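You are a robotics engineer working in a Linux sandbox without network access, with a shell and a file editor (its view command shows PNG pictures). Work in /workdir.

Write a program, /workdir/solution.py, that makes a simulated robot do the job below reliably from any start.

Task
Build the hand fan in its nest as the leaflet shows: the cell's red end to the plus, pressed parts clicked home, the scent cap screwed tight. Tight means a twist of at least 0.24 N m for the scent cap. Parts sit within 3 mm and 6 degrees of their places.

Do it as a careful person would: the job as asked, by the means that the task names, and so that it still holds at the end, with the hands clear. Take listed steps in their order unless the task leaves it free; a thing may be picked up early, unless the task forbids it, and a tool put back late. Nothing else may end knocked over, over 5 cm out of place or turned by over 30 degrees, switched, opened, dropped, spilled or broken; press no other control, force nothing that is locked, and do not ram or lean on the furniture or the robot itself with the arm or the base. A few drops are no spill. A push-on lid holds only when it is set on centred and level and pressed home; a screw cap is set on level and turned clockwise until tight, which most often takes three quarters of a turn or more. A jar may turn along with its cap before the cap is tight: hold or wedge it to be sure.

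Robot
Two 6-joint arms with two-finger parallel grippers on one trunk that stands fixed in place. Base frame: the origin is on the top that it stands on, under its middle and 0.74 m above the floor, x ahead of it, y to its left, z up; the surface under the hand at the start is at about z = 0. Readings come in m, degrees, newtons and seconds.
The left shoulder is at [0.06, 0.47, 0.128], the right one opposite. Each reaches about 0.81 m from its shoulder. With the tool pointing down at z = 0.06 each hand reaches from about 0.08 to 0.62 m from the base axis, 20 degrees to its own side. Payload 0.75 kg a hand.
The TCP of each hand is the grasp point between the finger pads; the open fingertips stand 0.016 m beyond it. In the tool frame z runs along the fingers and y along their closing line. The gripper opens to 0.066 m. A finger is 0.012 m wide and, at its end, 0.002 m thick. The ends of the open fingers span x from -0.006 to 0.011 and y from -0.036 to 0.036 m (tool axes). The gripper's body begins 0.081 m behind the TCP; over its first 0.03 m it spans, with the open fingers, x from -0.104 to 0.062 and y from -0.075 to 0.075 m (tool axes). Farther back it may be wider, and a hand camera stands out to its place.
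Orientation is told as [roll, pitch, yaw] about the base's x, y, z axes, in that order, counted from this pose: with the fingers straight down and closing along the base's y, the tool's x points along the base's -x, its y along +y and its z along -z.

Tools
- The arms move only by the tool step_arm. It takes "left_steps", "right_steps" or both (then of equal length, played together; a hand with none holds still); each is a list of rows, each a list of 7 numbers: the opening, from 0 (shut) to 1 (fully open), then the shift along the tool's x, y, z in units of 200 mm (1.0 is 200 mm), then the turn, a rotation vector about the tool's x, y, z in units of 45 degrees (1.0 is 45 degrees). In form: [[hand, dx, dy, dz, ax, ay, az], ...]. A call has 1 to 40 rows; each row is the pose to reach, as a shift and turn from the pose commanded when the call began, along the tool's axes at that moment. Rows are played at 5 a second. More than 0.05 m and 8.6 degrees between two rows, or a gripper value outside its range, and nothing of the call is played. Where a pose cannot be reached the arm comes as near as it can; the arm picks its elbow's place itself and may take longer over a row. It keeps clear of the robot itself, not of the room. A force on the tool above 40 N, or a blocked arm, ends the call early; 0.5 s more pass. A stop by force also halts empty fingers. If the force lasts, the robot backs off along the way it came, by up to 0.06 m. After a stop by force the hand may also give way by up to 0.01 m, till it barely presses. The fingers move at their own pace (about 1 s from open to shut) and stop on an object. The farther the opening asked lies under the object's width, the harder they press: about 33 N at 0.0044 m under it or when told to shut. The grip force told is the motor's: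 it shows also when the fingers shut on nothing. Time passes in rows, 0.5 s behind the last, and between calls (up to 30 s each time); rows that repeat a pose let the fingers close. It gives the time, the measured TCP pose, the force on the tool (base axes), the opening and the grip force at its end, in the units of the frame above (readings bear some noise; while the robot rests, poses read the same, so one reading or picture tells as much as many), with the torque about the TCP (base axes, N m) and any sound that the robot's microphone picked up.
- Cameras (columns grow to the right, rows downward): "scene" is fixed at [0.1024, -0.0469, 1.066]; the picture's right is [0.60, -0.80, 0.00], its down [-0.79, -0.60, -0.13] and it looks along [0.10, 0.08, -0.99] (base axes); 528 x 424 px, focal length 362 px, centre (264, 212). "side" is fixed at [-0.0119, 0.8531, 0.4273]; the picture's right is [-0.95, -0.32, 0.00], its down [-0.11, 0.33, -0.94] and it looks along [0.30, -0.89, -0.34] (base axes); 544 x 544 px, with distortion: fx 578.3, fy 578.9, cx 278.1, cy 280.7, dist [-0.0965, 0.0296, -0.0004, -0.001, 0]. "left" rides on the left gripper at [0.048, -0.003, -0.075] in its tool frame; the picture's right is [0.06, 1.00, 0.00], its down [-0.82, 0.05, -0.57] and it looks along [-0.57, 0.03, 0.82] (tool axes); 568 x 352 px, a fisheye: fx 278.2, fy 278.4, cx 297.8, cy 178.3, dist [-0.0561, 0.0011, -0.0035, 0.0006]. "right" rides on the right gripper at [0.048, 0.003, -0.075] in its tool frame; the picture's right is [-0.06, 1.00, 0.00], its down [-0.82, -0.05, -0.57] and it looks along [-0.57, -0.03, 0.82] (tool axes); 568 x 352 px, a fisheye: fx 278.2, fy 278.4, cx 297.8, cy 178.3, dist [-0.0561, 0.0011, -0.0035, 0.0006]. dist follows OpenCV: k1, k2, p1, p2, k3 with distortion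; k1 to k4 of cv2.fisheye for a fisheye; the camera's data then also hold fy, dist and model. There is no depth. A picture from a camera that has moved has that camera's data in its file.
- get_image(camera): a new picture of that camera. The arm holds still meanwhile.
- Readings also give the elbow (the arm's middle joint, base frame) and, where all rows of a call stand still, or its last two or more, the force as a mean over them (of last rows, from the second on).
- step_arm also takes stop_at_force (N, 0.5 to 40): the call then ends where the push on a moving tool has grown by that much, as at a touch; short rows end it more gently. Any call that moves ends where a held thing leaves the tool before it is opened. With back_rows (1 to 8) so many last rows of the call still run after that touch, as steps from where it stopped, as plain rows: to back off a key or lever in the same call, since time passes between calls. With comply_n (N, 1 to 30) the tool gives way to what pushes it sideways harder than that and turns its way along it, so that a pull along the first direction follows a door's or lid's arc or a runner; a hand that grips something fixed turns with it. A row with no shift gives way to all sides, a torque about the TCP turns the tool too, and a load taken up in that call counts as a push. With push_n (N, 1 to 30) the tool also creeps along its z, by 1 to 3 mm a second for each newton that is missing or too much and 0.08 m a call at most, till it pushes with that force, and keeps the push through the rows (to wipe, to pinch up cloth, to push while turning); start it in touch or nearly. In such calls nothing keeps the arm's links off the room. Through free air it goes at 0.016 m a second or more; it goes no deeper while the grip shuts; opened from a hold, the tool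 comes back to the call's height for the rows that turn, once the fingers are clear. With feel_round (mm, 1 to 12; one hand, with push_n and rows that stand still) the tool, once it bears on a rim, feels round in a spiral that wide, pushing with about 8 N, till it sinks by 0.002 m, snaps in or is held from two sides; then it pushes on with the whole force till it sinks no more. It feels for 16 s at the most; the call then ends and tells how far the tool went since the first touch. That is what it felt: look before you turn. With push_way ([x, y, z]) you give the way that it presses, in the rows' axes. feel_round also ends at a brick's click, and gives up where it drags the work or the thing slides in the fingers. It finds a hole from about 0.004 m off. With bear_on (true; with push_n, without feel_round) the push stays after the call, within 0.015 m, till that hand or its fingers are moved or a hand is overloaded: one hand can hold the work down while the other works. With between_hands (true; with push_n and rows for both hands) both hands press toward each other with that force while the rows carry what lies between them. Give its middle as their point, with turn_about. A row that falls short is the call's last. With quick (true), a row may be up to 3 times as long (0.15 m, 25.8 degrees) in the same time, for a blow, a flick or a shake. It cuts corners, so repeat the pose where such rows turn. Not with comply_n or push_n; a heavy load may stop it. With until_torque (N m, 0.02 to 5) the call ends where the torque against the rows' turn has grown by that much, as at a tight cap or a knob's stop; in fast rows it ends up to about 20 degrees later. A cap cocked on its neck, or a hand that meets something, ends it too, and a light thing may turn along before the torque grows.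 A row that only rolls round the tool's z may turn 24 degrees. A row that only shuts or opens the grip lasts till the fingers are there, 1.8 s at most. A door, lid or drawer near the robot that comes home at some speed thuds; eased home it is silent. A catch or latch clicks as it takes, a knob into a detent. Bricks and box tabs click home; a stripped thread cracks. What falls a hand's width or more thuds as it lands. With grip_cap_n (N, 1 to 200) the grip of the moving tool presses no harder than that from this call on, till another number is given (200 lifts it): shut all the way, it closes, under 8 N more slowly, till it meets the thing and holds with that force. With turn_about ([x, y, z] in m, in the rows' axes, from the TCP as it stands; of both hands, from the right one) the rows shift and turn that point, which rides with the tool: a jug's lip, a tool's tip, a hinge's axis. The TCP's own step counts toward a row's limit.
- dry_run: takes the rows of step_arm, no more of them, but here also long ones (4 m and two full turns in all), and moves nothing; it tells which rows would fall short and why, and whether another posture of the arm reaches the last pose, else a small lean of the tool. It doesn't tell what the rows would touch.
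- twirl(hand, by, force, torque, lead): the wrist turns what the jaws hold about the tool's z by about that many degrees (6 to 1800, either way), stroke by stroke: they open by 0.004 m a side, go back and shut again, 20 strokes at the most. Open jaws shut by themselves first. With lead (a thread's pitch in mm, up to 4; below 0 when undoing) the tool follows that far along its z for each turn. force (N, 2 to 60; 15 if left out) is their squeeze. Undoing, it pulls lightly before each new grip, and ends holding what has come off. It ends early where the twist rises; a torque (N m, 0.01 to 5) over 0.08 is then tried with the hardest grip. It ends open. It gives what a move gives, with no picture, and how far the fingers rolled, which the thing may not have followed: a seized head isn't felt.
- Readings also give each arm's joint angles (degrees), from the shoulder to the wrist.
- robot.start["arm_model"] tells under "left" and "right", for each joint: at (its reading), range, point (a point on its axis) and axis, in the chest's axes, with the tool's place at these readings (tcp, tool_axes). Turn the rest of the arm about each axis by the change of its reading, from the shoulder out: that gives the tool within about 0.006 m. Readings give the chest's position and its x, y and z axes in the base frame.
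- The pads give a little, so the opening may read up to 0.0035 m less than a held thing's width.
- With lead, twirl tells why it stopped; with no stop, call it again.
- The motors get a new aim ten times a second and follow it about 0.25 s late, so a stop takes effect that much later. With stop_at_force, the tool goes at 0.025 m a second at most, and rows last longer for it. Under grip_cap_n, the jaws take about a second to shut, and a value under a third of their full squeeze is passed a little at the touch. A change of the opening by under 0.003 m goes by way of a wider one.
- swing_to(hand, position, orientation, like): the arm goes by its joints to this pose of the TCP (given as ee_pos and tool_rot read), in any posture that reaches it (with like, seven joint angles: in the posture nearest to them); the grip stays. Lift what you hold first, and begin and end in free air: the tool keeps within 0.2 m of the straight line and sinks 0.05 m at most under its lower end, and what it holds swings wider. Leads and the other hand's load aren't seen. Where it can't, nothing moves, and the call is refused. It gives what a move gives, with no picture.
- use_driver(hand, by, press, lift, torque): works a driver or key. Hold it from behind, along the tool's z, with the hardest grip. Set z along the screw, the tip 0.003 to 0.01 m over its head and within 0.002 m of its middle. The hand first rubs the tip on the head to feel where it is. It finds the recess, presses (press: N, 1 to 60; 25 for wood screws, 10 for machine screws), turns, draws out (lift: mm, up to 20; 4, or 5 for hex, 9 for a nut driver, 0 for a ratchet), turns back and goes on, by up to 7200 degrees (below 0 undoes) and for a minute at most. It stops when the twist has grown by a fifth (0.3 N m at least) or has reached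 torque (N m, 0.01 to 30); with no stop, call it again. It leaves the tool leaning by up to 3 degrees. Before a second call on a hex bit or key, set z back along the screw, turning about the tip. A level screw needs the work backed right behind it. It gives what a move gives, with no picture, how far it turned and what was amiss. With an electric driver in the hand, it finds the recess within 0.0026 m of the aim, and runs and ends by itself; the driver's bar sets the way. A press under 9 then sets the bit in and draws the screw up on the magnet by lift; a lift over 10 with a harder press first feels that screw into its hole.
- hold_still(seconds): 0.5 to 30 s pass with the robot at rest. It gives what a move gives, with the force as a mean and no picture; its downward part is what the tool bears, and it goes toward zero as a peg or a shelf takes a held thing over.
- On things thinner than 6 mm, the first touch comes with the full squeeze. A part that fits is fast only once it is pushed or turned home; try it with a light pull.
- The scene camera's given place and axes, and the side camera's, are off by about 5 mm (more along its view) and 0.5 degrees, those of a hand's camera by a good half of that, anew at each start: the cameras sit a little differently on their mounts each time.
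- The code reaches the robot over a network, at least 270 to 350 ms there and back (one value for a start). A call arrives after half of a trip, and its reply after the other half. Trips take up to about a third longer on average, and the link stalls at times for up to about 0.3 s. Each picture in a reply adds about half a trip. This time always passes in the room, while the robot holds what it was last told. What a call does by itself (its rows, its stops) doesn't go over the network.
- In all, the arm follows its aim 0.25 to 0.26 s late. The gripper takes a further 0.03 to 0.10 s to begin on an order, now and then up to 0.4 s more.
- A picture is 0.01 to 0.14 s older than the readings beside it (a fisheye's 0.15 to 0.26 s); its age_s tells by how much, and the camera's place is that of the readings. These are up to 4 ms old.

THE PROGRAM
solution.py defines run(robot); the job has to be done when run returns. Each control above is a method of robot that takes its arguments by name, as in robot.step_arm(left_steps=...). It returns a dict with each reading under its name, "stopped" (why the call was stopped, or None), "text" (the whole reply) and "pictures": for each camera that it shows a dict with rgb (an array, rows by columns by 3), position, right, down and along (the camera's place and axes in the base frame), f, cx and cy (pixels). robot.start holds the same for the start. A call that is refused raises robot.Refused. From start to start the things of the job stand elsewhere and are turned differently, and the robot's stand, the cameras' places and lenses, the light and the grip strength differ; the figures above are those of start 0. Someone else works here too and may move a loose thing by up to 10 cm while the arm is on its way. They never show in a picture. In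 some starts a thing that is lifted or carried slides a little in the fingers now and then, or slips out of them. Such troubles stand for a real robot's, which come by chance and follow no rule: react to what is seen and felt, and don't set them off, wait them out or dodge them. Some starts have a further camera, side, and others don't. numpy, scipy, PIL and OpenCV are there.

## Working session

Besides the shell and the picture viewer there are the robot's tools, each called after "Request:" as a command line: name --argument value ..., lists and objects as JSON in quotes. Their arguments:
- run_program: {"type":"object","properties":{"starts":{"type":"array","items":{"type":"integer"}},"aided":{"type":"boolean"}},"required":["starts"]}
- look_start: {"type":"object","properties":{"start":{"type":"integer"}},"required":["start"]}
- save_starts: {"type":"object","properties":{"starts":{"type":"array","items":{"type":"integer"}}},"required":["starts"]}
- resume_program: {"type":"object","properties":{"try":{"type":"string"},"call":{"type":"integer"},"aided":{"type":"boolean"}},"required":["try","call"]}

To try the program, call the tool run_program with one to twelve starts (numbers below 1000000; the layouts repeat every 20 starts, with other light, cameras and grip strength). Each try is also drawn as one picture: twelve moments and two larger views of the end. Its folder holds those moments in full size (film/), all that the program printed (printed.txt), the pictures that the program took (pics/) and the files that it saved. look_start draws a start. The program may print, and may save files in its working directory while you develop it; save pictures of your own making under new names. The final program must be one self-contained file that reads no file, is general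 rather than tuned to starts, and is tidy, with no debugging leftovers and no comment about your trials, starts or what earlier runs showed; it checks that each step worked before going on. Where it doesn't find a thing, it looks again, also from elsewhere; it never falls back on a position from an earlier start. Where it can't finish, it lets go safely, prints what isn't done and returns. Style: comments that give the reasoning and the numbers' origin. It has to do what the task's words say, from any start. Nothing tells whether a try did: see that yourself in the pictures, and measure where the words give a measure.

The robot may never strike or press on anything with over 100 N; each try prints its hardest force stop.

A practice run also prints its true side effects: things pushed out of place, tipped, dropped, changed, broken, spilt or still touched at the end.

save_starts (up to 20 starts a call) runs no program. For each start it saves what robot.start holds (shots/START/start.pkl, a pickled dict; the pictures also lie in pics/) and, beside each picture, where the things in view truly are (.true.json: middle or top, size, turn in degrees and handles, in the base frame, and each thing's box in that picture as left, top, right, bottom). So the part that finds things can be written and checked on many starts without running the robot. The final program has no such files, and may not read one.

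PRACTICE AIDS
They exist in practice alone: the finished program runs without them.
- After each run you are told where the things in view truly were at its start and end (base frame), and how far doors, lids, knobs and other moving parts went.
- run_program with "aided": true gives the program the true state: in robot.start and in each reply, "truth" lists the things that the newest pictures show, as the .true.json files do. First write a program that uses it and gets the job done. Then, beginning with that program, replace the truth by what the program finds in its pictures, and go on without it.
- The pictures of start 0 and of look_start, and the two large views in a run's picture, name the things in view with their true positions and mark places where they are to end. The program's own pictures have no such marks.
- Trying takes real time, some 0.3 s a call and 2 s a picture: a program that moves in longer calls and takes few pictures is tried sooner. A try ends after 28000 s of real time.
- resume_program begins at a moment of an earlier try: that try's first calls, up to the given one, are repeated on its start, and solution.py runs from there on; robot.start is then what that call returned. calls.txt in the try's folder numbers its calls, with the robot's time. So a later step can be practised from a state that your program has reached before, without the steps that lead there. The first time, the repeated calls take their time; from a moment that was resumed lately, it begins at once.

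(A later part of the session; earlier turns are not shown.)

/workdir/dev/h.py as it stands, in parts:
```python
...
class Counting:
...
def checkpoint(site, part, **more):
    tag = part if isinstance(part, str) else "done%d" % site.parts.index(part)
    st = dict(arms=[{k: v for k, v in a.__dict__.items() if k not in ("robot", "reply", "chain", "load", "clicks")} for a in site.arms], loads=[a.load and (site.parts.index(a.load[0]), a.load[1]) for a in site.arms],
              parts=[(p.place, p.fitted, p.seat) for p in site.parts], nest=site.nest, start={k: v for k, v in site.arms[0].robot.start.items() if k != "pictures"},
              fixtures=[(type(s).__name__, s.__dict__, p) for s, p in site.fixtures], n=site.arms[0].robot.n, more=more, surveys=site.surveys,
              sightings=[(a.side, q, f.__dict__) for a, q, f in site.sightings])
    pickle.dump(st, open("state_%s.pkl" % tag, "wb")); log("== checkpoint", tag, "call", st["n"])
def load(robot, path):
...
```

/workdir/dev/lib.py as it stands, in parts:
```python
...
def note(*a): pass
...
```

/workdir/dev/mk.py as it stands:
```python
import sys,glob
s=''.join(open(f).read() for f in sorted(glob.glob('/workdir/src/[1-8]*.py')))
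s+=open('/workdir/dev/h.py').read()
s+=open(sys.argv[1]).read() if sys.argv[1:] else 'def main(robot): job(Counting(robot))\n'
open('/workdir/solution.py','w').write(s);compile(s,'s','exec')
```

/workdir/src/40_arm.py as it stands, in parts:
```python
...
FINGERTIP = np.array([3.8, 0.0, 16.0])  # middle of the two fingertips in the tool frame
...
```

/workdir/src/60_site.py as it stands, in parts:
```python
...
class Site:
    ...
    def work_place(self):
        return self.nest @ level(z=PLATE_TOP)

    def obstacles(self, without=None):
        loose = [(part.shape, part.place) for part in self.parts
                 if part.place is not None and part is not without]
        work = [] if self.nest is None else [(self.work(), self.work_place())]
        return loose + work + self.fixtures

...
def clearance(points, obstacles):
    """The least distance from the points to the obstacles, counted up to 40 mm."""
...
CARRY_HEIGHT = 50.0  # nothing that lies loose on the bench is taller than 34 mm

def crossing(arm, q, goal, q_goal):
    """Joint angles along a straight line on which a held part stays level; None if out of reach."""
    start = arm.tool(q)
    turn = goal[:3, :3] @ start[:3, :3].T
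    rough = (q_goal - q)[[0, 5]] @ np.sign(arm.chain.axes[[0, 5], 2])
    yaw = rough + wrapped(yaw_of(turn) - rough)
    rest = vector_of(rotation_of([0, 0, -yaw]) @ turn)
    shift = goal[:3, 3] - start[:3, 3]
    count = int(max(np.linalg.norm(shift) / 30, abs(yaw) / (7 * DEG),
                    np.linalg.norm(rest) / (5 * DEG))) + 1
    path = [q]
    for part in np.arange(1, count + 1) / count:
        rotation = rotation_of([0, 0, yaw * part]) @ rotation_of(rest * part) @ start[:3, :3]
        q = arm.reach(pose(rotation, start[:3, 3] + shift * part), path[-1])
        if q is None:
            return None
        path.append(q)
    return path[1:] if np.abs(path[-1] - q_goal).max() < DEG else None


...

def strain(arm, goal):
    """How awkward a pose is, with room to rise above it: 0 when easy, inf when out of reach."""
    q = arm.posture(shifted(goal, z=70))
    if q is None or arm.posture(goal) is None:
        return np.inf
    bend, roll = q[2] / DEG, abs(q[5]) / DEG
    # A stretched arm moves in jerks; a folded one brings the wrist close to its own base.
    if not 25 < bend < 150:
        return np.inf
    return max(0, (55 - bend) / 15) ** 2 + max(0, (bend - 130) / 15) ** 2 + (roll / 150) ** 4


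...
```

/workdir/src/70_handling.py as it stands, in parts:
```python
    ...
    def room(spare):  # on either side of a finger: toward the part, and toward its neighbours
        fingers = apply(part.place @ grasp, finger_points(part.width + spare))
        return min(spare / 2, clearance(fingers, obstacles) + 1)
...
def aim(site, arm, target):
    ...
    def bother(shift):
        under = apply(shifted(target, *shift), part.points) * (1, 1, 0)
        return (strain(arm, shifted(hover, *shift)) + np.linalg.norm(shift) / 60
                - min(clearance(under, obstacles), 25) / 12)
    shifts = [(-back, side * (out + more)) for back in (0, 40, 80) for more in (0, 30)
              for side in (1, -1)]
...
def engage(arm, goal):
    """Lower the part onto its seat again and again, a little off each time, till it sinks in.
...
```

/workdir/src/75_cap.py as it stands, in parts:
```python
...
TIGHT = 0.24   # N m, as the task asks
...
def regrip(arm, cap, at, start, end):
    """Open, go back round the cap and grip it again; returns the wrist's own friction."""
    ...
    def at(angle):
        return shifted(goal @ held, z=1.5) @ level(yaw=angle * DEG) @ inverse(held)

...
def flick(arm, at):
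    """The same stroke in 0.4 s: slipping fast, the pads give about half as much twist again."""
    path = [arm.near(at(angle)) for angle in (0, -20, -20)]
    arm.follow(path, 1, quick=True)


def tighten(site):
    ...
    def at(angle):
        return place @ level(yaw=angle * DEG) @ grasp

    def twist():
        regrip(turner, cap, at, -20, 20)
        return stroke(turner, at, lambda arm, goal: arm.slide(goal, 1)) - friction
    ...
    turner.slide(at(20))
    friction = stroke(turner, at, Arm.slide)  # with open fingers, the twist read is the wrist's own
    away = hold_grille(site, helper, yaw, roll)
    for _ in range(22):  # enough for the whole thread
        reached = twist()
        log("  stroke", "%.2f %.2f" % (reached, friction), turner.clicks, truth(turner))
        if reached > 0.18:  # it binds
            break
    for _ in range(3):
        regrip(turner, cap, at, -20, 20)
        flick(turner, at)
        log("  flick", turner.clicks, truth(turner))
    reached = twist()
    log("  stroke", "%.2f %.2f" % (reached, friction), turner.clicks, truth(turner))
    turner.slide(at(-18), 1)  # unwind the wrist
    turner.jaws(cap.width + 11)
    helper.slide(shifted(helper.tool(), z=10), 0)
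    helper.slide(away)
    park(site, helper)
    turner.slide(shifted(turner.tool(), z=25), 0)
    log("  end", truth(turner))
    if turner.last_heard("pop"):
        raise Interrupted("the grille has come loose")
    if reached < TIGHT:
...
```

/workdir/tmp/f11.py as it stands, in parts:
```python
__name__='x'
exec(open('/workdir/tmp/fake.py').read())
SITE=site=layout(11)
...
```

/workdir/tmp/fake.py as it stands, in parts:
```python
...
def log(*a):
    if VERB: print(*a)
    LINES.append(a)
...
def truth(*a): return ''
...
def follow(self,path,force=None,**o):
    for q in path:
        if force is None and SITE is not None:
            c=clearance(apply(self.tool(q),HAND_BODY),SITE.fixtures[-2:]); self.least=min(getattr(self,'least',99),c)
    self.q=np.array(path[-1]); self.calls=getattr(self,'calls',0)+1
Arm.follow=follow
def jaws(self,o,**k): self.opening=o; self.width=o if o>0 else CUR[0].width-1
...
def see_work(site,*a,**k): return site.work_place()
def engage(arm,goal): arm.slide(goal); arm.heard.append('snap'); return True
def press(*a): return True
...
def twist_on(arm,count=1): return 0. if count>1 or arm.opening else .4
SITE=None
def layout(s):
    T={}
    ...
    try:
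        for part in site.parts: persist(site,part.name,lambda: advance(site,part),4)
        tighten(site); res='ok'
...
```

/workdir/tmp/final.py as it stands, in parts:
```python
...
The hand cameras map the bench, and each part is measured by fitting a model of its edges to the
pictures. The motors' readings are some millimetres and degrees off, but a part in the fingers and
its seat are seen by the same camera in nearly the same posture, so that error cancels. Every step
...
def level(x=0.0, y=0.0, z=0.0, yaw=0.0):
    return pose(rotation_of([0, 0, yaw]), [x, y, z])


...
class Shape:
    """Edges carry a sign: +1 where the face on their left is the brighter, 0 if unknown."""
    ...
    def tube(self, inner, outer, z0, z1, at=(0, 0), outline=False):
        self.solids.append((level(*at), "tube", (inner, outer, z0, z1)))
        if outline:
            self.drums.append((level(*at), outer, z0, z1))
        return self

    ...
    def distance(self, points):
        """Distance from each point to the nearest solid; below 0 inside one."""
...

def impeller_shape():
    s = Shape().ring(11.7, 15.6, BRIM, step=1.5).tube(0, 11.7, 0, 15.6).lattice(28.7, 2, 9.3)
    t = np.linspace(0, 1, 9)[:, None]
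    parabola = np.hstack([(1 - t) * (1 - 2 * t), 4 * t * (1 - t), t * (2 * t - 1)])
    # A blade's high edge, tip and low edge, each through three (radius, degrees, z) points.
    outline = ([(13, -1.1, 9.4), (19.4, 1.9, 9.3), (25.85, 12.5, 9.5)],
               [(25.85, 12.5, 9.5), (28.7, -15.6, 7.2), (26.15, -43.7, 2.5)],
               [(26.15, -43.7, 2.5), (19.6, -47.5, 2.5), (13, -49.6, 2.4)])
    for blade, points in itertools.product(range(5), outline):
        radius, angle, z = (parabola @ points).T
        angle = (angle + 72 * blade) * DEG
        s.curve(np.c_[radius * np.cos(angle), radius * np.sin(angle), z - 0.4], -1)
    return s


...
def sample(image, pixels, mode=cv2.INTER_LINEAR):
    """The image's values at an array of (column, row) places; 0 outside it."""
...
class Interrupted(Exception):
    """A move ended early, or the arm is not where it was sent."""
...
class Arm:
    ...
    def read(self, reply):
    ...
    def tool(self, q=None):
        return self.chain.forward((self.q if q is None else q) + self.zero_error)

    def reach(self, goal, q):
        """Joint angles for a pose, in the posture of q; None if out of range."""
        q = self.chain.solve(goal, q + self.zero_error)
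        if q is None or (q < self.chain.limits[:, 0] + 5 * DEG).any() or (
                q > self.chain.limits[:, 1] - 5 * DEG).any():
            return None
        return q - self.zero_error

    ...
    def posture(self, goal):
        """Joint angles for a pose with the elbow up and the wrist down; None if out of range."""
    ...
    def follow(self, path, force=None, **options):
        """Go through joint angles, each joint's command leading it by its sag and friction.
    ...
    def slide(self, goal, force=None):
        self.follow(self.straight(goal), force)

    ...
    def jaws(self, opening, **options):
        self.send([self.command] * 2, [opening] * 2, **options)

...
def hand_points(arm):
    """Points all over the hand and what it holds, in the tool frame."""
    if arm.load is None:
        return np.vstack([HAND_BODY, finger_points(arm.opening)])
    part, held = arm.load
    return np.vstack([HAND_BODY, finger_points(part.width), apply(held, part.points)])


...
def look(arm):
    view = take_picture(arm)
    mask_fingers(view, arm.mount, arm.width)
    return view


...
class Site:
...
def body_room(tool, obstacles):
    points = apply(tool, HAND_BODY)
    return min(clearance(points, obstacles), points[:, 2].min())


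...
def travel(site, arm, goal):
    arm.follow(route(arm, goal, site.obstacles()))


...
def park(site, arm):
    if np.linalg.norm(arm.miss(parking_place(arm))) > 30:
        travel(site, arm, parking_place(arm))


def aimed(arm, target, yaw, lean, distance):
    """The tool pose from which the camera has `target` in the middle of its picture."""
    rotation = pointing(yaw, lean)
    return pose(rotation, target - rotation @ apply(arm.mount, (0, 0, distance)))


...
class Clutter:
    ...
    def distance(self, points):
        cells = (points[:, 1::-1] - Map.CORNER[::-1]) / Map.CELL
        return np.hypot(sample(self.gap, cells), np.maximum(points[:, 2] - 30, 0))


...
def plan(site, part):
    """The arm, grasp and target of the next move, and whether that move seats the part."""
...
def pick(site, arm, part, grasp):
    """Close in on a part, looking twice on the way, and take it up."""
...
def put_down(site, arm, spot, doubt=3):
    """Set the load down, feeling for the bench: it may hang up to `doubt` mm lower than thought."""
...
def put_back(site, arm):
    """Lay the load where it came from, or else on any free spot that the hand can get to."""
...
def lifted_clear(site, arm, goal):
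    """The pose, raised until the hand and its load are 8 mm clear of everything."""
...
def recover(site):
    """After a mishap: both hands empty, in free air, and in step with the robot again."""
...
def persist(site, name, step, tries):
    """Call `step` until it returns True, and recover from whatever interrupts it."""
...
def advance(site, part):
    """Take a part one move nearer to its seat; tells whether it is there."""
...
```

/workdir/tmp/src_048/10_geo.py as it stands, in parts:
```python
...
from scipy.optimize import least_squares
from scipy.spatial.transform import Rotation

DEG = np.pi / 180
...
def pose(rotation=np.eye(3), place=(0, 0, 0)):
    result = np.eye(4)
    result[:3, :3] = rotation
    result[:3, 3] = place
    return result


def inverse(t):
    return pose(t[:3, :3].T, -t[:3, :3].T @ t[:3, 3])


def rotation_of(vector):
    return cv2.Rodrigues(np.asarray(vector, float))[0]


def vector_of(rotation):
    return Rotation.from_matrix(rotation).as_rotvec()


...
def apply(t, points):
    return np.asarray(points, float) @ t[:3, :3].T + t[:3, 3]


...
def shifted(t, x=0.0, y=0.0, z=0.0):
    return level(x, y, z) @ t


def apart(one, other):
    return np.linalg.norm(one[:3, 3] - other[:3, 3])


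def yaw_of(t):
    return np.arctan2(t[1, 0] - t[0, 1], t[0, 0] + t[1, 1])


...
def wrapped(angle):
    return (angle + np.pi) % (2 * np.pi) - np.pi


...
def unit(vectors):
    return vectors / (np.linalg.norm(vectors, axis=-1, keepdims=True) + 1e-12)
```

```bash
cd /workdir; python3 - <<'E'
p='src/75_cap.py'; s=open(p).read()
old=s[s.index('    for _ in range(3):\n        regrip(turner, cap, at, -20, 20)'):s.index('    turner.slide(at(-18), 1)')]
s=s.replace(old,'''    for _ in range(3):
        if reached > TIGHT + 0.06:  # by twice the error of the reading
            break
        regrip(turner, cap, at, -20, 20)
        flick(turner, at)
        reached = max(reached, twist())
        log("  stroke after flick", "%.2f %.2f" % (reached, friction), turner.clicks, truth(turner))
''')
open(p,'w').write(s)
p='src/10_geo.py'; s=open(p).read()
s=s.replace("from scipy.spatial","from scipy.sparse.csgraph import shortest_path\nfrom scipy.spatial")
open(p,'w').write(s)
p='src/60_site.py'; s=open(p).read()
old=s[s.index('def crossing('):s.index('def strain(')]
new='''def bare_way(arm, start, goal, obstacles):
    """The corners of a way across the bench that takes the load over other things least."""
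    cells = np.dstack([*np.mgrid[0:700:5, -600:600:5], np.full((140, 240), 5)]).reshape(-1, 3)
    gaps = np.min([shape.distance(apply(inverse(place), cells)) for shape, place in obstacles], 0)
    over = np.clip((min(arm.load[0].radius, 45) + 20 - gaps) / 20, 0, 1)
    toll = np.float32(1 + 10 * over).reshape(140, 240)
    nodes = np.mgrid[130:540:25, -450:451:25].reshape(2, -1).T
    out = np.linalg.norm(nodes - arm.chain.shoulder[:2], axis=1)
    nodes = np.vstack([goal[:2, 3], start[:2, 3],
                       nodes[(out > 220) & (out < 570) & (np.linalg.norm(nodes, axis=1) > 170)]])
    legs = nodes - nodes[:, None]
    lengths = np.linalg.norm(legs, axis=2)
    along = nodes[:, None, None] + legs[:, :, None] * np.linspace(0.025, 0.975, 20)[:, None]
    costs = sample(toll, (along[..., ::-1] + (600, 0)) / 5).mean(2) * lengths + 15  # 15 a corner
    _, onward = shortest_path(costs * (lengths < 250), indices=0, return_predecessors=True)
    corners, node = [], onward[1]
    while node > 0:
        corners.append(nodes[node])
        node = onward[node]
    return corners


def crossing(arm, q, goal, q_goal, corners=()):
    """Joint angles along straight lines on which a held part stays level; None if out of reach."""
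    start = arm.tool(q)
    turn = goal[:3, :3] @ start[:3, :3].T
    rough = (q_goal - q)[[0, 5]] @ np.sign(arm.chain.axes[[0, 5], 2])
    yaw = rough + wrapped(yaw_of(turn) - rough)
    rest = vector_of(rotation_of([0, 0, -yaw]) @ turn)
    height = max(start[2, 3], goal[2, 3])
    points = np.array([start[:3, 3], *((x, y, height) for x, y in corners), goal[:3, 3]])
    gone = np.r_[0, np.linalg.norm(np.diff(points, axis=0), axis=1).cumsum()]
    count = int(max(gone[-1] / 30, abs(yaw) / (7 * DEG), np.linalg.norm(rest) / (5 * DEG))) + 1
    path = [q]
    for part in np.arange(1, count + 1) / count:
        rotation = rotation_of([0, 0, yaw * part]) @ rotation_of(rest * part) @ start[:3, :3]
        place = [np.interp(part * gone[-1], gone, values) for values in points.T]
        q = arm.reach(pose(rotation, place), path[-1])
        if q is None:
            return None
        path.append(q)
    return path[1:] if np.abs(path[-1] - q_goal).max() < DEG else None


def route(arm, goal, obstacles):
    """Up, across and down to `goal`, as low as keeps 12 mm clear of everything."""
    points, start, q_goal = hand_points(arm), arm.tool(), arm.posture(goal)
    if q_goal is None:
        raise Interrupted("a pose is out of reach")

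    def raised(place, height):
        return shifted(place, z=max(0, height - apply(place, points)[:, 2].min()))

    def drawn(place, anchor, distance):
        way = (anchor - place[:3, 3])[:2]
        return shifted(place, *unit(way) * min(distance, np.linalg.norm(way) / 2))

    # Nearer to the shoulder the arm can go higher; amid its half of the bench it has most room.
    detours = [(arm.chain.shoulder, distance, ()) for distance in (0, 60, 140)]
    detours += [((300, 200 * arm.sign, 0), distance, ()) for distance in (60, 140)]
    if arm.load is not None:
        detours.insert(0, (arm.chain.shoulder, 0, bare_way(arm, start, goal, obstacles)))
    for (*detour, corners), height in itertools.product(detours, CARRY_HEIGHT + np.arange(5) * 20):
        first, last = raised(start, height), raised(goal, height)
        path = [arm.q]
        stops = [first, drawn(first, *detour), drawn(last, *detour), last, goal]
        for index, stop in enumerate(stops):
            q = arm.posture(stop) if index >= 2 else arm.reach(stop, path[-1])
            leg = None if q is None else crossing(arm, path[-1], stop, q, corners * (index == 2))
            if leg is None or (0 < index < 4 and min(
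                    clearance(apply(arm.tool(step), points), obstacles) for step in leg) < 12):
                break
            path += [step for step in leg if np.abs(step - path[-1]).max() > 1e-4]
        else:
            return path[1:] or path
    raise Interrupted("there is no free way for the hand")


'''
s=s.replace(old,new); open(p,'w').write(s)
p='src/70_handling.py'; s=open(p).read()
s=s.replace('''        return (strain(arm, shifted(hover, *shift)) + np.linalg.norm(shift) / 60
''','''        return (strain(arm, shifted(hover, *shift)) + np.linalg.norm(shift) / 60
                + apart(shifted(hover, *shift), arm.tool()) / 100
''')
open(p,'w').write(s)
s=open('tmp/fake.py').read()
s=s.replace("def engage(arm,goal): arm.slide(goal); arm.heard.append('snap'); return True","def engage(arm,goal): arm.slide(goal); arm.clicks.append('snap'); return 2")
s=s.replace("lambda: advance(site,part),4)","partial(advance,part=part),4)").replace("    for q in path:\n","""    for q in path:
        if force is None and self.load is not None and len(path)>3:
            P=apply(self.tool(q)@self.load[1],self.load[0].points); w=np.linalg.norm(apply(self.tool(q)@self.load[1],(0,0,0))[:2]-apply(SITE.work_place()@self.load[0].seat,(0,0,0))[:2])
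            P[:,2]=5; EXP.append((self.load[0].name,clearance(P,SITE.obstacles()),w))
""").replace("SITE=None\n","SITE=None; EXP=[]\nif '-old' in sys.argv: bare_way=lambda *a: []\n")
s+='''  E=np.array([e[1:] for e in EXP if e[0]!='front shell' and e[2]>40]); print('rows',len(E),'over',(E[:,0]<3).mean(),'near',(E[:,0]<10).mean())
'''
open('tmp/fake.py','w').write(s)
E
(timeout 560 python3 tmp/fake.py -old 0 1 2 3 4 5 6 7 8 9 2>&1 | tail -1) & timeout 560 python3 tmp/fake.py 0 1 2 3 4 5 6 7 8 9 2>&1 | cut -c1-250 | tail -12; wait
```

```text
rows 2019 over 0.24616146607231304 near 0.3011391778107974
0 [450. -10.] ok she~L0 sheR10 motL20 impL20 keyR10 boaR10 celL10 covR10 wheR10 griR20 padR20 capR20 [('right', array([260., -90.]))] room [17, 40] 42s
1 [400.  40.] ok sheL0 motL0 impL10 keyL10 boa~L20 boaL0 celL0 cov~R0 covL0 whe~R0 wheL0 gri~R0 griL10 pad~R10 padL10 cap~R0 capL10 [('left', array([440.,  90.]))] room [13, 21] 61s
2 [400.  40.] ok sheL0 motL10 impL10 keyL10 boaL0 celR10 cov~R0 covL0 wheL10 gri~R0 griL10 pad~R0 padL10 cap~R10 capL10 [('left', array([450.,  90.]))] room [18, 35] 61s
3 [450. -60.] ok she~L0 sheR0 mot~L0 motR10 imp~L0 impR10 key~L0 keyR10 boa~L0 boaR0 celR0 covR0 wheR0 griR10 padR10 capR10 [('right', array([270., -90.]))] room [32, 40] 48s
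4 [450. -60.] ok she~L0 sheR0 motR10 imp~L0 impR10 key~L0 keyR10 boa~L10 boaR0 celR0 covR0 wheR0 griR10 padR10 capR10 [('right', array([270., -90.]))] room [23, 36] 64s
5 [400. -10.] ok sheL10 motL10 impL20 key~L20 keyR10 boaL10 celR0 covR0 wheR10 griR10 padR10 capR10 [('right', array([270., -90.]))] room [36, 31] 101s
6 [400.  90.] ok sheL0 motL0 impL0 keyL10 boaL0 cel~R0 celL0 cov~R10 covL0 whe~R0 wheL0 griL0 pad~R0 padL0 cap~R0 capL0 [('left', array([450.,  90.]))] room [34, 37] 82s
7 [400.  40.] ok sheL0 motL10 impL10 keyL10 boaL0 cel~R10 celL0 cov~R0 covL0 whe~R0 wheL0 gri~R0 griL10 pad~R0 padL10 cap~R0 capL10 [('left', array([450.,  90.]))] room [17, 16] 53s
8 [400. -60.] ok sheR0 mot~L0 motR0 imp~L0 impR0 key~L0 keyR10 boa~L0 boaR0 cel~L10 celR0 covR0 wheR0 griR0 padR10 capR10 [('right', array([270., -90.]))] room [34, 23] 36s
```

```bash
cd /workdir; python3 - <<'E'
p='src/60_site.py'; s=open(p).read()
old=s[s.index('    cells = np.dstack([*np.mgrid[0:700'):s.index('    out = np.linalg.norm(nodes - arm')]
s=s.replace(old,'''    cells = np.mgrid[0:700:10, -600:600:10, 5:6].reshape(3, -1).T
    gaps = np.min([shape.distance(apply(inverse(place), cells)) for shape, place in obstacles], 0)
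    over = np.clip((min(arm.load[0].radius, 45) + 20 - gaps) / 20, 0, 1)
    toll = np.float32(1 + 10 * over).reshape(70, 120)
    nodes = np.mgrid[130:540:30, -450:451:30].reshape(2, -1).T
''').replace("(600, 0)) / 5).mean(2)","(600, 0)) / 10).mean(2)")
open(p,'w').write(s)
E
(timeout 570 python3 tmp/fake.py 0 1 2 3 4 2>&1 | tail -2 | cut -c1-60,200-) & timeout 570 python3 tmp/fake.py 5 6 7 8 9 2>&1 | tail -2 | cut -c1-60,200-; wait
```

```text
4 [450. -60.] ok she~L0 sheR0 motR10 imp~L0 impR10 key~L0 ke
rows 1088 over 0.11213235294117647 near 0.13051470588235295
9 [300. -60.] ok sheL10 motL10 impR0 keyL10 boa~L10 boaR0 ce
rows 1104 over 0.1358695652173913 near 0.16304347826086957
```

```bash
cd /workdir; cat > dev/exp_drop.py <<'E'
def true_place(t):
    p=level(t['centre'][0]*1000,t['centre'][1]*1000,0,(t['yaw']+(0 if 'impeller' in t['name'] else 90))*DEG)
    return p@level(52.5) if t['name']=='front shell' else p
def upright(p):
    t=TRUTH[p.name]; return (t['tilt']<3 or 'cell' in p.name) and t['centre'][2]*1000<p.top/2+2.5
def close_ups(site,arm,middle,name):
    out=np.arctan2(*(middle-arm.chain.shoulder)[1::-1]); n=0
    for turn in (0,-55,55,-30,30):
        goals=[aimed(arm,middle,out+turn*DEG,lean*DEG,170+back) for back in (0,30,60) for lean in (-15,0,15,25)]
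        goals=[g for g in goals if strain(arm,shifted(g,z=-40))<2 and apply(g,FINGERTIP)[2]>60 and clearance(apply(g,hand_points(arm)),site.obstacles())>25]
        if goals and n<3:
            travel(site,arm,goals[0]); note('drop '+name,arm,look(arm),None,None,level(*middle)); n+=1
def drop(site,part,mode,rng):
    arm,grasp,target,final=plan(site,part); park(site,site.arms[arm is site.arms[0]]); pick(site,arm,part,grasp)
    held=arm.load[1]; here=arm.tool()@held
    if mode=='work' and not final: put_down(site,arm,target); return drop(site,part,mode,rng)
    if mode=='work':
        side=np.sign(arm.sign*1.); end=shifted(target,z=part.entry/2+10); begin=shifted(end,0,side*(65+min(part.radius,35)))
        stop=shifted(end,0,side*rng.uniform(0,55)); what='work'
        travel(site,arm,lifted_clear(site,arm,begin@inverse(held)))
        goal=lifted_clear(site,arm,shifted(stop,z=max(0,50-stop[2,3]))@inverse(held))
    else:
        V=[p for p in site.parts if p is not part and p.place is not None and upright(p)]
        V.sort(key=lambda p:apart(p.place,here)); goal=None
        for v in V:
            a=rng.uniform(0,6.28); d=rng.uniform(0.2,1)*(min(v.radius,35)+min(part.radius,30))
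            g=shifted(arm.tool(),*(v.place[:2,3]+d*np.array([np.cos(a),np.sin(a)])-here[:2,3]),50-here[2,3])
            if strain(arm,g)<3 and body_room(g,site.obstacles())>20: goal=g; what=v.name; break
        if goal is None: put_back(site,arm); return True
    path=route(arm,goal,site.obstacles()); arm.follow(path[:-1] or path); arm.opening=part.width+8; arm.load=None
    arm.follow(path[-1:]); arm.jaws(part.width+8); at=(goal@held)[:3,3]
    arm.slide(shifted(arm.tool(),z=25)); arm.opening=66
    close_ups(site,arm,np.r_[at[:2],20],part.name); park(site,arm); arm.robot.get_image(camera='scene')
    t=TRUTH[part.name]; c=np.array(t['centre'])*1000
    log('DROP',part.name,'on',what,'from',at.round(),'moved',(c-at)[:2].round(),'z',c[2].round(),'tilt',t['tilt'],'OK' if upright(part) else 'BAD',
        [(p.name,TRUTH[p.name]['tilt']) for p in site.parts if p is not part and p.place is not None and not upright(p)])
    for p in site.parts:
        if not p.fitted and (p is part or p.place is not None) and p.name in TRUTH:
            if not upright(p): p.place=None
            elif p.place is None or apart(p.place,true_place(TRUTH[p.name]))>12: p.place=true_place(TRUTH[p.name])
    if not upright(part): site.fixtures.append((Shape().tube(0,part.radius,0,c[2]+min(part.radius,25)),level(*c[:2])))
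    return upright(part)
def main(robot):
    robot=Counting(robot); site=Site(robot); rng=np.random.default_rng(int(robot.start['pictures']['scene']['rgb'].sum()))
    persist(site,'s',set_up,3); checkpoint(site,'done-1'); k0=rng.integers(1,10); building=True
    for k,part in enumerate(site.parts):
        try:
            if k>=k0 and part.place is not None:
                ok=True
                if building: building=ok=drop(site,part,'work',rng)
                if ok and not building: drop(site,part,'victim',rng)
            if building and k<10: building=persist(site,part.name,partial(advance,part=part),4)
        except Interrupted as e:
            log('!!',e); recover(site)
E
python3 dev/mk.py dev/exp_drop.py
```

```text
(no output)
```

Request:
run_program --starts '[90,91,92,93,94,95,96,97]' --aided true

```text
start 90: the program ran to its end; ended at 730 s after 474 calls; force stops 0; side effects: none; picture: runs/053_start90/film.png
truly, at the start (base frame, m): front shell middle [0.171, 0.016, 0.017], turned -13.0 degrees; power key middle [0.16, 0.33, 0.006], turned 157.0 degrees; speed board middle [0.243, 0.241, 0.014], turned -33.0 degrees; scent pad middle [0.562, -0.242, 0.005], turned -135.0 degrees; motor middle [0.348, 0.208, 0.014], turned 173.0 degrees; five-blade impeller middle [0.497, 0.367, 0.008], turned 66.0 degrees; short cell middle [0.328, -0.139, 0.009], turned -30.0 degrees; handle cover middle [0.415, -0.05, 0.01], turned -95.0 degrees; speed wheel middle [0.177, -0.275, 0.006], turned 179.0 degrees; back grille middle [0.427, -0.168, 0.015], turned -67.0 degrees; scent cap middle [0.426, -0.262, 0.007], turned -134.0 degrees; short cell rest middle [0.32, -0.075, 0.004], turned 0.0 degrees; hand fan leaflet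 middle [0.589, 0.04, 0.133], turned -90.0 degrees; three-blade propeller middle [0.384, -0.369, 0.01], turned -70.0 degrees; speed knob middle [0.28, -0.4, 0.007], turned -90.0 degrees; battery lid middle [0.275, -0.485, 0.009], turned -88.0 degrees
truly, at the end (base frame, m): front shell middle [0.348, 0.039, 0.027], turned -90.0 degrees; power key middle [0.344, 0.039, 0.028], turned 37.0 degrees; speed board middle [0.345, 0.039, 0.049], turned -90.0 degrees; scent pad middle [0.462, -0.233, 0.005], turned -177.0 degrees; motor middle [0.4, 0.039, 0.03], turned 153.0 degrees; five-blade impeller middle [0.401, 0.039, 0.042], turned 29.0 degrees; short cell middle [0.294, -0.002, 0.019], turned -90.0 degrees; handle cover middle [0.408, -0.123, 0.017], turned -93.0 degrees; speed wheel middle [0.41, -0.296, 0.006], turned -177.0 degrees; back grille middle [0.427, -0.168, 0.015], turned -67.0 degrees; scent cap middle [0.422, -0.283, 0.012], turned -132.0 degrees; battery lid middle [0.275, -0.485, 0.009], turned -88.0 degrees; speed knob middle [0.28, -0.4, 0.007], turned -90.0 degrees; three-blade propeller middle [0.384, -0.369, 0.01], turned -70.0 degrees; long cell middle [0.255, -0.595, 0.013], turned -90.0 degrees; long cell middle [0.295, -0.595, 0.013], turned -90.0 degrees

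start 91: the program ran to its end; ended at 743 s after 489 calls; force stops 0; side effects: none; picture: runs/053_start91/film.png
truly, at the start (base frame, m): front shell middle [0.272, 0.038, 0.017], turned -86.0 degrees; power key middle [0.299, 0.216, 0.006], turned 131.0 degrees; speed board middle [0.092, 0.101, 0.014], turned -153.0 degrees; scent pad middle [0.349, -0.367, 0.005], turned -68.0 degrees; motor middle [0.409, 0.24, 0.014], turned 99.0 degrees; five-blade impeller middle [0.126, 0.213, 0.008], turned 112.0 degrees; short cell middle [0.077, -0.095, 0.009], turned 132.0 degrees; handle cover middle [0.326, -0.184, 0.01], turned -82.0 degrees; speed wheel middle [0.087, 0.025, 0.006], turned 130.0 degrees; back grille middle [0.262, -0.332, 0.015], turned -70.0 degrees; scent cap middle [0.117, -0.259, 0.007], turned 151.0 degrees; hand fan leaflet middle [0.489, -0.06, 0.133], turned -90.0 degrees; short cell rest middle [0.22, -0.175, 0.004], turned 0.0 degrees; three-blade propeller middle [0.284, -0.469, 0.01], turned -70.0 degrees; speed knob middle [0.18, -0.5, 0.007], turned -90.0 degrees
truly, at the end (base frame, m): front shell middle [0.247, -0.06, 0.027], turned -90.0 degrees; power key middle [0.244, -0.06, 0.028], turned -10.0 degrees; speed board middle [0.244, -0.06, 0.049], turned -90.0 degrees; scent pad middle [0.349, -0.367, 0.005], turned -68.0 degrees; motor middle [0.299, -0.06, 0.03], turned 78.0 degrees; five-blade impeller middle [0.299, -0.059, 0.042], turned -178.0 degrees; short cell middle [0.193, -0.061, 0.037], turned -89.0 degrees; handle cover middle [0.211, -0.071, 0.052], turned -84.0 degrees; speed wheel middle [0.087, 0.025, 0.006], turned 130.0 degrees; back grille middle [0.32, -0.364, 0.019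], turned -69.0 degrees; scent cap middle [0.395, -0.37, 0.007], turned 20.0 degrees; three-blade propeller middle [0.284, -0.469, 0.01], turned -70.0 degrees; speed knob middle [0.18, -0.5, 0.007], turned -90.0 degrees; battery lid middle [0.175, -0.585, 0.009], turned -88.0 degrees; back guard middle [0.315, -0.645, 0.022], turned -90.0 degrees; long cell middle [0.195, -0.695, 0.013], turned -90.0 degrees
power key: there is no free way for the hand

start 92: the program ran to its end; ended at 922 s after 659 calls; force stops 0; side effects: none; picture: runs/053_start92/film.png
truly, at the start (base frame, m): front shell middle [0.268, 0.056, 0.017], turned -49.0 degrees; power key middle [0.323, -0.169, 0.006], turned -84.0 degrees; speed board middle [0.136, 0.215, 0.014], turned 147.0 degrees; scent pad middle [0.2, -0.14, 0.005], turned -158.0 degrees; motor middle [0.228, 0.197, 0.014], turned 114.0 degrees; five-blade impeller middle [0.372, 0.246, 0.008], turned -68.0 degrees; short cell middle [0.28, -0.129, 0.009], turned -81.0 degrees; handle cover middle [0.324, -0.248, 0.01], turned 87.0 degrees; speed wheel middle [0.245, -0.273, 0.006], turned 176.0 degrees; back grille middle [0.351, -0.332, 0.015], turned -102.0 degrees; scent cap middle [0.23, -0.324, 0.007], turned 164.0 degrees; hand fan leaflet middle [0.544, -0.046, 0.133], turned -90.0 degrees; short cell rest middle [0.27, -0.175, 0.004], turned 0.0 degrees; three-blade propeller middle [0.334, -0.469, 0.01], turned -70.0 degrees; speed knob middle [0.23, -0.5, 0.007], turned -90.0 degrees
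truly, at the end (base frame, m): front shell middle [0.297, -0.06, 0.027], turned -90.0 degrees; power key middle [0.293, -0.06, 0.028], turned -124.0 degrees; speed board middle [0.293, -0.06, 0.049], turned -89.0 degrees; scent pad middle [0.356, -0.157, 0.005], turned 5.0 degrees; five-blade impeller middle [0.349, -0.059, 0.042], turned 154.0 degrees; short cell middle [0.243, -0.06, 0.038], turned -90.0 degrees; handle cover middle [0.26, -0.06, 0.045], turned -90.0 degrees; speed wheel middle [0.293, -0.06, 0.061], turned -164.0 degrees; back grille middle [0.349, -0.06, 0.053], turned -63.0 degrees; scent cap middle [0.23, -0.323, 0.007], turned 165.0 degrees; short cell rest middle [0.27, -0.175, 0.004], turned 0.0 degrees; three-blade propeller middle [0.334, -0.469, 0.01], turned -70.0 degrees; speed knob middle [0.23, -0.5, 0.007], turned -90.0 degrees; battery lid middle [0.225, -0.585, 0.009], turned -88.0 degrees; back guard middle [0.365, -0.645, 0.022], turned -90.0 degrees; hand fan leaflet middle [0.544, -0.046, 0.133], turned -90.0 degrees

start 93: the program ran to its end; ended at 862 s after 560 calls; force stops 0; side effects: none; picture: runs/053_start93/film.png
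truly, at the start (base frame, m): front shell middle [0.34, 0.445, 0.017], turned -99.0 degrees; power key middle [0.433, -0.028, 0.006], turned -40.0 degrees; speed board middle [0.344, 0.295, 0.014], turned 111.0 degrees; scent pad middle [0.211, -0.083, 0.005], turned -122.0 degrees; motor middle [0.192, 0.221, 0.014], turned 98.0 degrees; five-blade impeller middle [0.421, 0.149, 0.008], turned 124.0 degrees; short cell middle [0.248, 0.015, 0.009], turned -131.0 degrees; handle cover middle [0.461, -0.115, 0.01], turned -111.0 degrees; speed wheel middle [0.272, -0.12, 0.006], turned -18.0 degrees; back grille middle [0.285, -0.311, 0.015], turned 42.0 degrees; scent cap middle [0.398, -0.266, 0.007], turned -73.0 degrees; short cell rest middle [0.37, -0.075, 0.004], turned 0.0 degrees; hand fan leaflet middle [0.639, 0.04, 0.133], turned -90.0 degrees; three-blade propeller middle [0.434, -0.369, 0.01], turned -70.0 degrees; speed knob middle [0.33, -0.4, 0.007], turned -90.0 degrees
truly, at the end (base frame, m): front shell middle [0.397, 0.04, 0.027], turned -90.0 degrees; power key middle [0.393, 0.041, 0.028], turned 36.0 degrees; speed board middle [0.393, 0.041, 0.049], turned -90.0 degrees; scent pad middle [0.186, -0.088, 0.005], turned -136.0 degrees; five-blade impeller middle [0.45, 0.04, 0.042], turned 50.0 degrees; short cell middle [0.346, 0.082, 0.019], turned -90.0 degrees; handle cover middle [0.424, -0.291, 0.015], turned -102.0 degrees; speed wheel middle [0.168, -0.089, 0.006], turned -25.0 degrees; back grille middle [0.371, -0.282, 0.028], turned 37.0 degrees; scent cap middle [0.398, -0.266, 0.006], turned -73.0 degrees; battery lid middle [0.325, -0.485, 0.009], turned -88.0 degrees; speed knob middle [0.33, -0.4, 0.007], turned -90.0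 degrees; long cell middle [0.305, -0.595, 0.013], turned -90.0 degrees; long cell middle [0.345, -0.595, 0.013], turned -90.0 degrees; long cell rest middle [0.325, -0.595, 0.004], turned -90.0 degrees; three-blade propeller middle [0.434, -0.369, 0.01], turned -70.0 degrees

start 94: the program ran to its end; ended at 834 s after 529 calls; force stops 0; side effects: none; picture: runs/053_start94/film.png
truly, at the start (base frame, m): front shell middle [0.444, 0.393, 0.017], turned 103.0 degrees; power key middle [0.266, -0.028, 0.006], turned 39.0 degrees; speed board middle [0.189, 0.206, 0.014], turned 161.0 degrees; scent pad middle [0.249, -0.148, 0.005], turned -61.0 degrees; motor middle [0.294, 0.113, 0.014], turned 84.0 degrees; five-blade impeller middle [0.306, 0.233, 0.008], turned -7.0 degrees; short cell middle [0.232, -0.238, 0.009], turned 54.0 degrees; handle cover middle [0.441, -0.217, 0.01], turned 151.0 degrees; speed wheel middle [0.352, -0.156, 0.006], turned -177.0 degrees; back grille middle [0.184, -0.064, 0.015], turned 57.0 degrees; scent cap middle [0.177, -0.149, 0.007], turned 19.0 degrees; short cell rest middle [0.32, -0.075, 0.004], turned 0.0 degrees; hand fan leaflet middle [0.583, 0.078, 0.133], turned -90.0 degrees; three-blade propeller middle [0.384, -0.369, 0.01], turned -70.0 degrees; speed knob middle [0.28, -0.4, 0.007], turned -90.0 degrees
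truly, at the end (base frame, m): front shell middle [0.347, 0.041, 0.027], turned -90.0 degrees; power key middle [0.266, -0.028, 0.006], turned 39.0 degrees; speed board middle [0.189, 0.206, 0.014], turned 161.0 degrees; scent pad middle [0.169, -0.098, 0.005], turned 71.0 degrees; motor middle [0.399, 0.041, 0.03], turned -14.0 degrees; five-blade impeller middle [0.408, 0.032, 0.043], turned -10.0 degrees; short cell middle [0.232, -0.238, 0.009], turned 54.0 degrees; handle cover middle [0.441, -0.217, 0.01], turned 151.0 degrees; speed wheel middle [0.352, -0.156, 0.006], turned -177.0 degrees; back grille middle [0.18, -0.141, 0.015], turned 57.0 degrees; scent cap middle [0.177, -0.149, 0.007], turned 19.0 degrees; short cell rest middle [0.32, -0.075, 0.004], turned 0.0 degrees; speed knob middle [0.28, -0.4, 0.007], turned -90.0 degrees; three-blade propeller middle [0.384, -0.369, 0.01], turned -70.0 degrees; battery lid middle [0.275, -0.485, 0.009], turned -88.0 degrees
motor: it has slid in the fingers
five-blade impeller: stopped in row 1 (left hand): the held thing left the tool; the commanded pose is now the measured one
five-blade impeller: it is not to be seen
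five-blade impeller: it is not to be seen
five-blade impeller: it is not to be seen

start 95: the program ran to its end; ended at 1048 s after 691 calls; force stops 0; side effects: none; picture: runs/053_start95/film.png
truly, at the start (base frame, m): front shell middle [0.32, 0.095, 0.017], turned -36.0 degrees; power key middle [0.27, 0.212, 0.006], turned -85.0 degrees; speed board middle [0.334, 0.229, 0.014], turned 168.0 degrees; scent pad middle [0.349, -0.328, 0.005], turned 137.0 degrees; motor middle [0.111, -0.044, 0.014], turned -64.0 degrees; five-blade impeller middle [0.108, 0.143, 0.008], turned 25.0 degrees; short cell middle [0.182, -0.169, 0.009], turned 162.0 degrees; handle cover middle [0.2, -0.324, 0.01], turned 127.0 degrees; speed wheel middle [0.409, -0.25, 0.006], turned -21.0 degrees; back grille middle [0.369, -0.168, 0.015], turned -145.0 degrees; scent cap middle [0.326, -0.269, 0.007], turned -151.0 degrees; hand fan leaflet middle [0.542, -0.041, 0.133], turned -91.0 degrees; short cell rest middle [0.27, -0.175, 0.004], turned 0.0 degrees; three-blade propeller middle [0.334, -0.469, 0.01], turned -70.0 degrees; speed knob middle [0.23, -0.5, 0.007], turned -90.0 degrees
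truly, at the end (base frame, m): front shell middle [0.297, -0.059, 0.027], turned -90.0 degrees; power key middle [0.293, -0.059, 0.028], turned 171.0 degrees; speed board middle [0.294, -0.059, 0.049], turned -90.0 degrees; scent pad middle [0.352, -0.332, 0.007], turned 140.0 degrees; motor middle [0.35, -0.059, 0.03], turned -125.0 degrees; five-blade impeller middle [0.349, -0.059, 0.042], turned -133.0 degrees; short cell middle [0.249, -0.125, 0.009], turned 91.0 degrees; handle cover middle [0.352, -0.314, 0.016], turned -61.0 degrees; speed wheel middle [0.288, -0.245, 0.006], turned -26.0 degrees; back grille middle [0.3, -0.234, 0.018], turned -145.0 degrees; scent cap middle [0.327, -0.274, 0.007], turned -147.0 degrees; speed knob middle [0.23, -0.5, 0.007], turned -90.0 degrees; three-blade propeller middle [0.334, -0.469, 0.01], turned -70.0 degrees; battery lid middle [0.225, -0.585, 0.009], turned -88.0 degrees; back guard middle [0.365, -0.645, 0.022], turned -90.0 degrees; long cell middle [0.245, -0.695, 0.013], turned -90.0 degrees
short cell: neither hand can reach it
short cell: neither hand can reach it
short cell: neither hand can reach it
short cell: neither hand can reach it

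start 96: the program ran to its end; ended at 830 s after 512 calls; force stops 0; side effects: none; picture: runs/053_start96/film.png
truly, at the start (base frame, m): front shell middle [0.331, 0.041, 0.017], turned -21.0 degrees; power key middle [0.304, -0.23, 0.006], turned 112.0 degrees; speed board middle [0.454, 0.165, 0.014], turned 165.0 degrees; scent pad middle [0.467, -0.311, 0.005], turned -22.0 degrees; motor middle [0.459, 0.048, 0.014], turned -146.0 degrees; five-blade impeller middle [0.494, 0.251, 0.008], turned -115.0 degrees; short cell middle [0.268, -0.347, 0.009], turned 22.0 degrees; handle cover middle [0.465, -0.22, 0.01], turned 1.0 degrees; speed wheel middle [0.345, -0.326, 0.006], turned 114.0 degrees; back grille middle [0.476, -0.393, 0.015], turned 178.0 degrees; scent cap middle [0.21, -0.143, 0.007], turned -158.0 degrees; short cell rest middle [0.37, -0.225, 0.004], turned 0.0 degrees; hand fan leaflet middle [0.633, -0.099, 0.133], turned -89.0 degrees; three-blade propeller middle [0.434, -0.519, 0.01], turned -70.0 degrees; speed knob middle [0.33, -0.55, 0.007], turned -90.0 degrees; battery lid middle [0.325, -0.635, 0.009], turned -88.0 degrees
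truly, at the end (base frame, m): front shell middle [0.397, -0.11, 0.027], turned -90.0 degrees; power key middle [0.32, -0.316, 0.007], turned 56.0 degrees; speed board middle [0.453, 0.166, 0.014], turned 165.0 degrees; scent pad middle [0.446, -0.295, 0.005], turned 3.0 degrees; motor middle [0.45, -0.11, 0.03], turned 98.0 degrees; five-blade impeller middle [0.453, -0.169, 0.036], turned 86.0 degrees; short cell middle [0.358, -0.31, 0.009], turned 23.0 degrees; handle cover middle [0.465, -0.22, 0.01], turned 1.0 degrees; speed wheel middle [0.341, -0.327, 0.006], turned 114.0 degrees; back grille middle [0.449, -0.352, 0.015], turned 177.0 degrees; scent cap middle [0.316, -0.265, 0.007], turned -157.0 degrees; speed knob middle [0.33, -0.55, 0.007], turned -90.0 degrees; three-blade propeller middle [0.434, -0.519, 0.01], turned -70.0 degrees; battery lid middle [0.325, -0.635, 0.009], turned -88.0 degrees; short cell rest middle [0.37, -0.225, 0.004], turned 0.0 degrees; long cell middle [0.305, -0.745, 0.013], turned -90.0 degrees

start 97: the program ran to its end; ended at 440 s after 283 calls; force stops 0; side effects: none; picture: runs/053_start97/film.png
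truly, at the start (base frame, m): front shell middle [0.308, 0.052, 0.017], turned -93.0 degrees; power key middle [0.261, 0.153, 0.006], turned -51.0 degrees; speed board middle [0.178, 0.093, 0.014], turned -43.0 degrees; scent pad middle [0.263, -0.377, 0.005], turned 125.0 degrees; motor middle [0.46, 0.173, 0.014], turned 29.0 degrees; five-blade impeller middle [0.318, 0.227, 0.008], turned 97.0 degrees; short cell middle [0.299, -0.246, 0.009], turned -123.0 degrees; handle cover middle [0.417, -0.156, 0.01], turned -79.0 degrees; speed wheel middle [0.199, -0.083, 0.006], turned 9.0 degrees; back grille middle [0.088, -0.189, 0.015], turned 7.0 degrees; scent cap middle [0.221, -0.249, 0.007], turned -30.0 degrees; short cell rest middle [0.32, -0.175, 0.004], turned 0.0 degrees; hand fan leaflet middle [0.589, -0.06, 0.133], turned -90.0 degrees; three-blade propeller middle [0.384, -0.469, 0.01], turned -70.0 degrees; speed knob middle [0.28, -0.5, 0.007], turned -90.0 degrees
truly, at the end (base frame, m): front shell middle [0.093, -0.018, 0.017], turned -4.0 degrees; power key middle [0.261, 0.153, 0.006], turned -51.0 degrees; speed board middle [0.178, 0.093, 0.014], turned -43.0 degrees; scent pad middle [0.291, -0.294, 0.005], turned 101.0 degrees; motor middle [0.46, 0.173, 0.014], turned 29.0 degrees; five-blade impeller middle [0.318, 0.227, 0.008], turned 97.0 degrees; short cell middle [0.299, -0.246, 0.009], turned -123.0 degrees; handle cover middle [0.417, -0.156, 0.01], turned -79.0 degrees; speed wheel middle [0.199, -0.083, 0.006], turned 9.0 degrees; back grille middle [0.088, -0.189, 0.015], turned 7.0 degrees; scent cap middle [0.258, -0.264, 0.007], turned -30.0 degrees; speed knob middle [0.28, -0.5, 0.007], turned -90.0 degrees; battery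 lid middle [0.275, -0.585, 0.009], turned -88.0 degrees; three-blade propeller middle [0.384, -0.469, 0.01], turned -70.0 degrees; long cell middle [0.255, -0.695, 0.013], turned -90.0 degrees; long cell middle [0.295, -0.695, 0.013], turned -90.0 degrees
front shell: it is no longer where it was
front shell: there is no free way for the hand
front shell: there is no free way for the hand
```

```bash
cd /workdir; for d in runs/053*; do echo $d; grep -h '^DROP\|^!!\|Error' $d/notes.txt | cut -c1-170; done
```

```text
runs/053_start90
DROP short cell on work from [296.  -5.  50.] moved [-2.  3.] z 19.0 tilt 1 BAD []
DROP handle cover on back grille from [ 405. -153.   50.] moved [ 3. 30.] z 17.0 tilt 27 BAD []
DROP speed wheel on scent cap from [ 433. -281.   50.] moved [-23. -15.] z 6.0 tilt 0 OK []
!! neither hand can reach it
DROP scent pad on scent cap from [ 422. -257.   50.] moved [40. 24.] z 5.0 tilt 0 OK []
DROP scent cap on speed wheel from [ 414. -302.   50.] moved [ 8. 19.] z 12.0 tilt 24 BAD []
runs/053_start91
!! power key there is no free way for the hand ['er key [301 215  22] y131 t1'] ['er key [301 215  22] y131 t1'] None
DROP handle cover on work from [211. -79.  66.] moved [-0.  8.] z 52.0 tilt 16 BAD []
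!! neither hand can reach its seat
DROP back grille on scent pad from [ 333. -375.   50.] moved [-13.  11.] z 19.0 tilt 10 BAD []
!! neither hand can reach it
DROP scent cap on scent pad from [ 353. -368.   50.] moved [42. -2.] z 7.0 tilt 180 BAD []
runs/053_start92
DROP scent pad on work from [351. -73.  78.] moved [  5. -84.] z 5.0 tilt 180 BAD []
runs/053_start93
DROP short cell on work from [346.  85.  50.] moved [-0. -3.] z 19.0 tilt 1 BAD []
DROP handle cover on scent cap from [ 418. -292.   50.] moved [5. 1.] z 15.0 tilt 22 BAD []
DROP speed wheel on scent pad from [195. -83.  50.] moved [-27.  -6.] z 6.0 tilt 0 OK []
DROP back grille on scent cap from [ 416. -264.   50.] moved [-45. -18.] z 28.0 tilt 30 BAD []
DROP scent pad on speed wheel from [182. -80.  50.] moved [ 4. -8.] z 5.0 tilt 0 OK []
!! neither hand can reach it
runs/053_start94
!! motor it has slid in the fingers ['motor [360 149  43] y26 t0'] ['motor [360 149  43] y26 t0'] None
!! five-blade impeller stopped in row 1 (left hand): the held thing left the tool; the commanded pose is now the measured one ['peller [408  32  42] y-10 t47'] ['peller [
!! five-blade impeller it is not to be seen ['peller [408  32  43] y-10 t47'] ['peller [408  32  43] y-10 t47'] None
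!! five-blade impeller it is not to be seen ['peller [408  32  43] y-10 t47'] ['peller [408  32  43] y-10 t47'] None
!! five-blade impeller it is not to be seen ['peller [408  32  43] y-10 t47'] ['peller [408  32  43] y-10 t47'] None
DROP back grille on scent cap from [ 173. -165.   50.] moved [ 7. 24.] z 15.0 tilt 0 OK []
DROP scent pad on back grille from [ 154. -130.   50.] moved [15. 32.] z 5.0 tilt 180 BAD []
!! it has been moved
runs/053_start95
DROP short cell on work from [242. -97.  50.] moved [  7. -28.] z 9.0 tilt 100 OK []
!! short cell neither hand can reach it ['t cell [ 249 -125    9] y91 t100'] ['t cell [ 249 -125    9] y91 t100'] None
!! short cell neither hand can reach it ['t cell [ 249 -125    9] y91 t100'] ['t cell [ 249 -125    9] y91 t100'] None
!! short cell neither hand can reach it ['t cell [ 249 -125    9] y91 t100'] ['t cell [ 249 -125    9] y91 t100'] None
!! short cell neither hand can reach it ['t cell [ 249 -125    9] y91 t100'] ['t cell [ 249 -125    9] y91 t100'] None
DROP handle cover on scent cap from [ 342. -277.   50.] moved [ 10. -37.] z 16.0 tilt 152 BAD [('scent pad', 17)]
DROP speed wheel on scent cap from [ 299. -264.   50.] moved [-8. 23.] z 6.0 tilt 0 OK []
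DROP back grille on speed wheel from [ 282. -245.   50.] moved [18. 11.] z 18.0 tilt 6 BAD []
!! neither hand can reach it
runs/053_start96
DROP five-blade impeller on work from [ 454. -147.   54.] moved [ -1. -22.] z 36.0 tilt 23 BAD []
DROP power key on speed wheel from [ 354. -319.   50.] moved [-27.   0.] z 7.0 tilt 64 BAD []
DROP short cell on speed wheel from [ 361. -312.   50.] moved [-3.  2.] z 9.0 tilt 3 OK []
!! it has been moved
DROP speed wheel on short cell from [ 332. -318.   50.] moved [ 9. -9.] z 6.0 tilt 0 OK []
DROP back grille on scent pad from [ 436. -336.   50.] moved [ 13. -15.] z 15.0 tilt 0 OK []
DROP scent pad on back grille from [ 424. -324.   50.] moved [22. 29.] z 5.0 tilt 180 BAD []
DROP scent cap on short cell from [ 334. -287.   50.] moved [-18.  22.] z 7.0 tilt 0 OK []
runs/053_start97
!! front shell it is no longer where it was [' shell [ 93 -18  17] y-4 t0'] [' shell [ 93 -18  17] y-4 t0'] None
!! front shell there is no free way for the hand [' shell [ 93 -18  17] y-4 t0'] [' shell [ 93 -18  17] y-4 t0'] None
!! front shell there is no free way for the hand [' shell [ 93 -18  17] y-4 t0'] [' shell [ 93 -18  17] y-4 t0'] None
DROP scent pad on short cell from [ 294. -252.   50.] moved [ -3. -42.] z 5.0 tilt 0 OK []
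DROP scent cap on short cell from [ 281. -250.   50.] moved [-23. -14.] z 7.0 tilt 0 OK []
```

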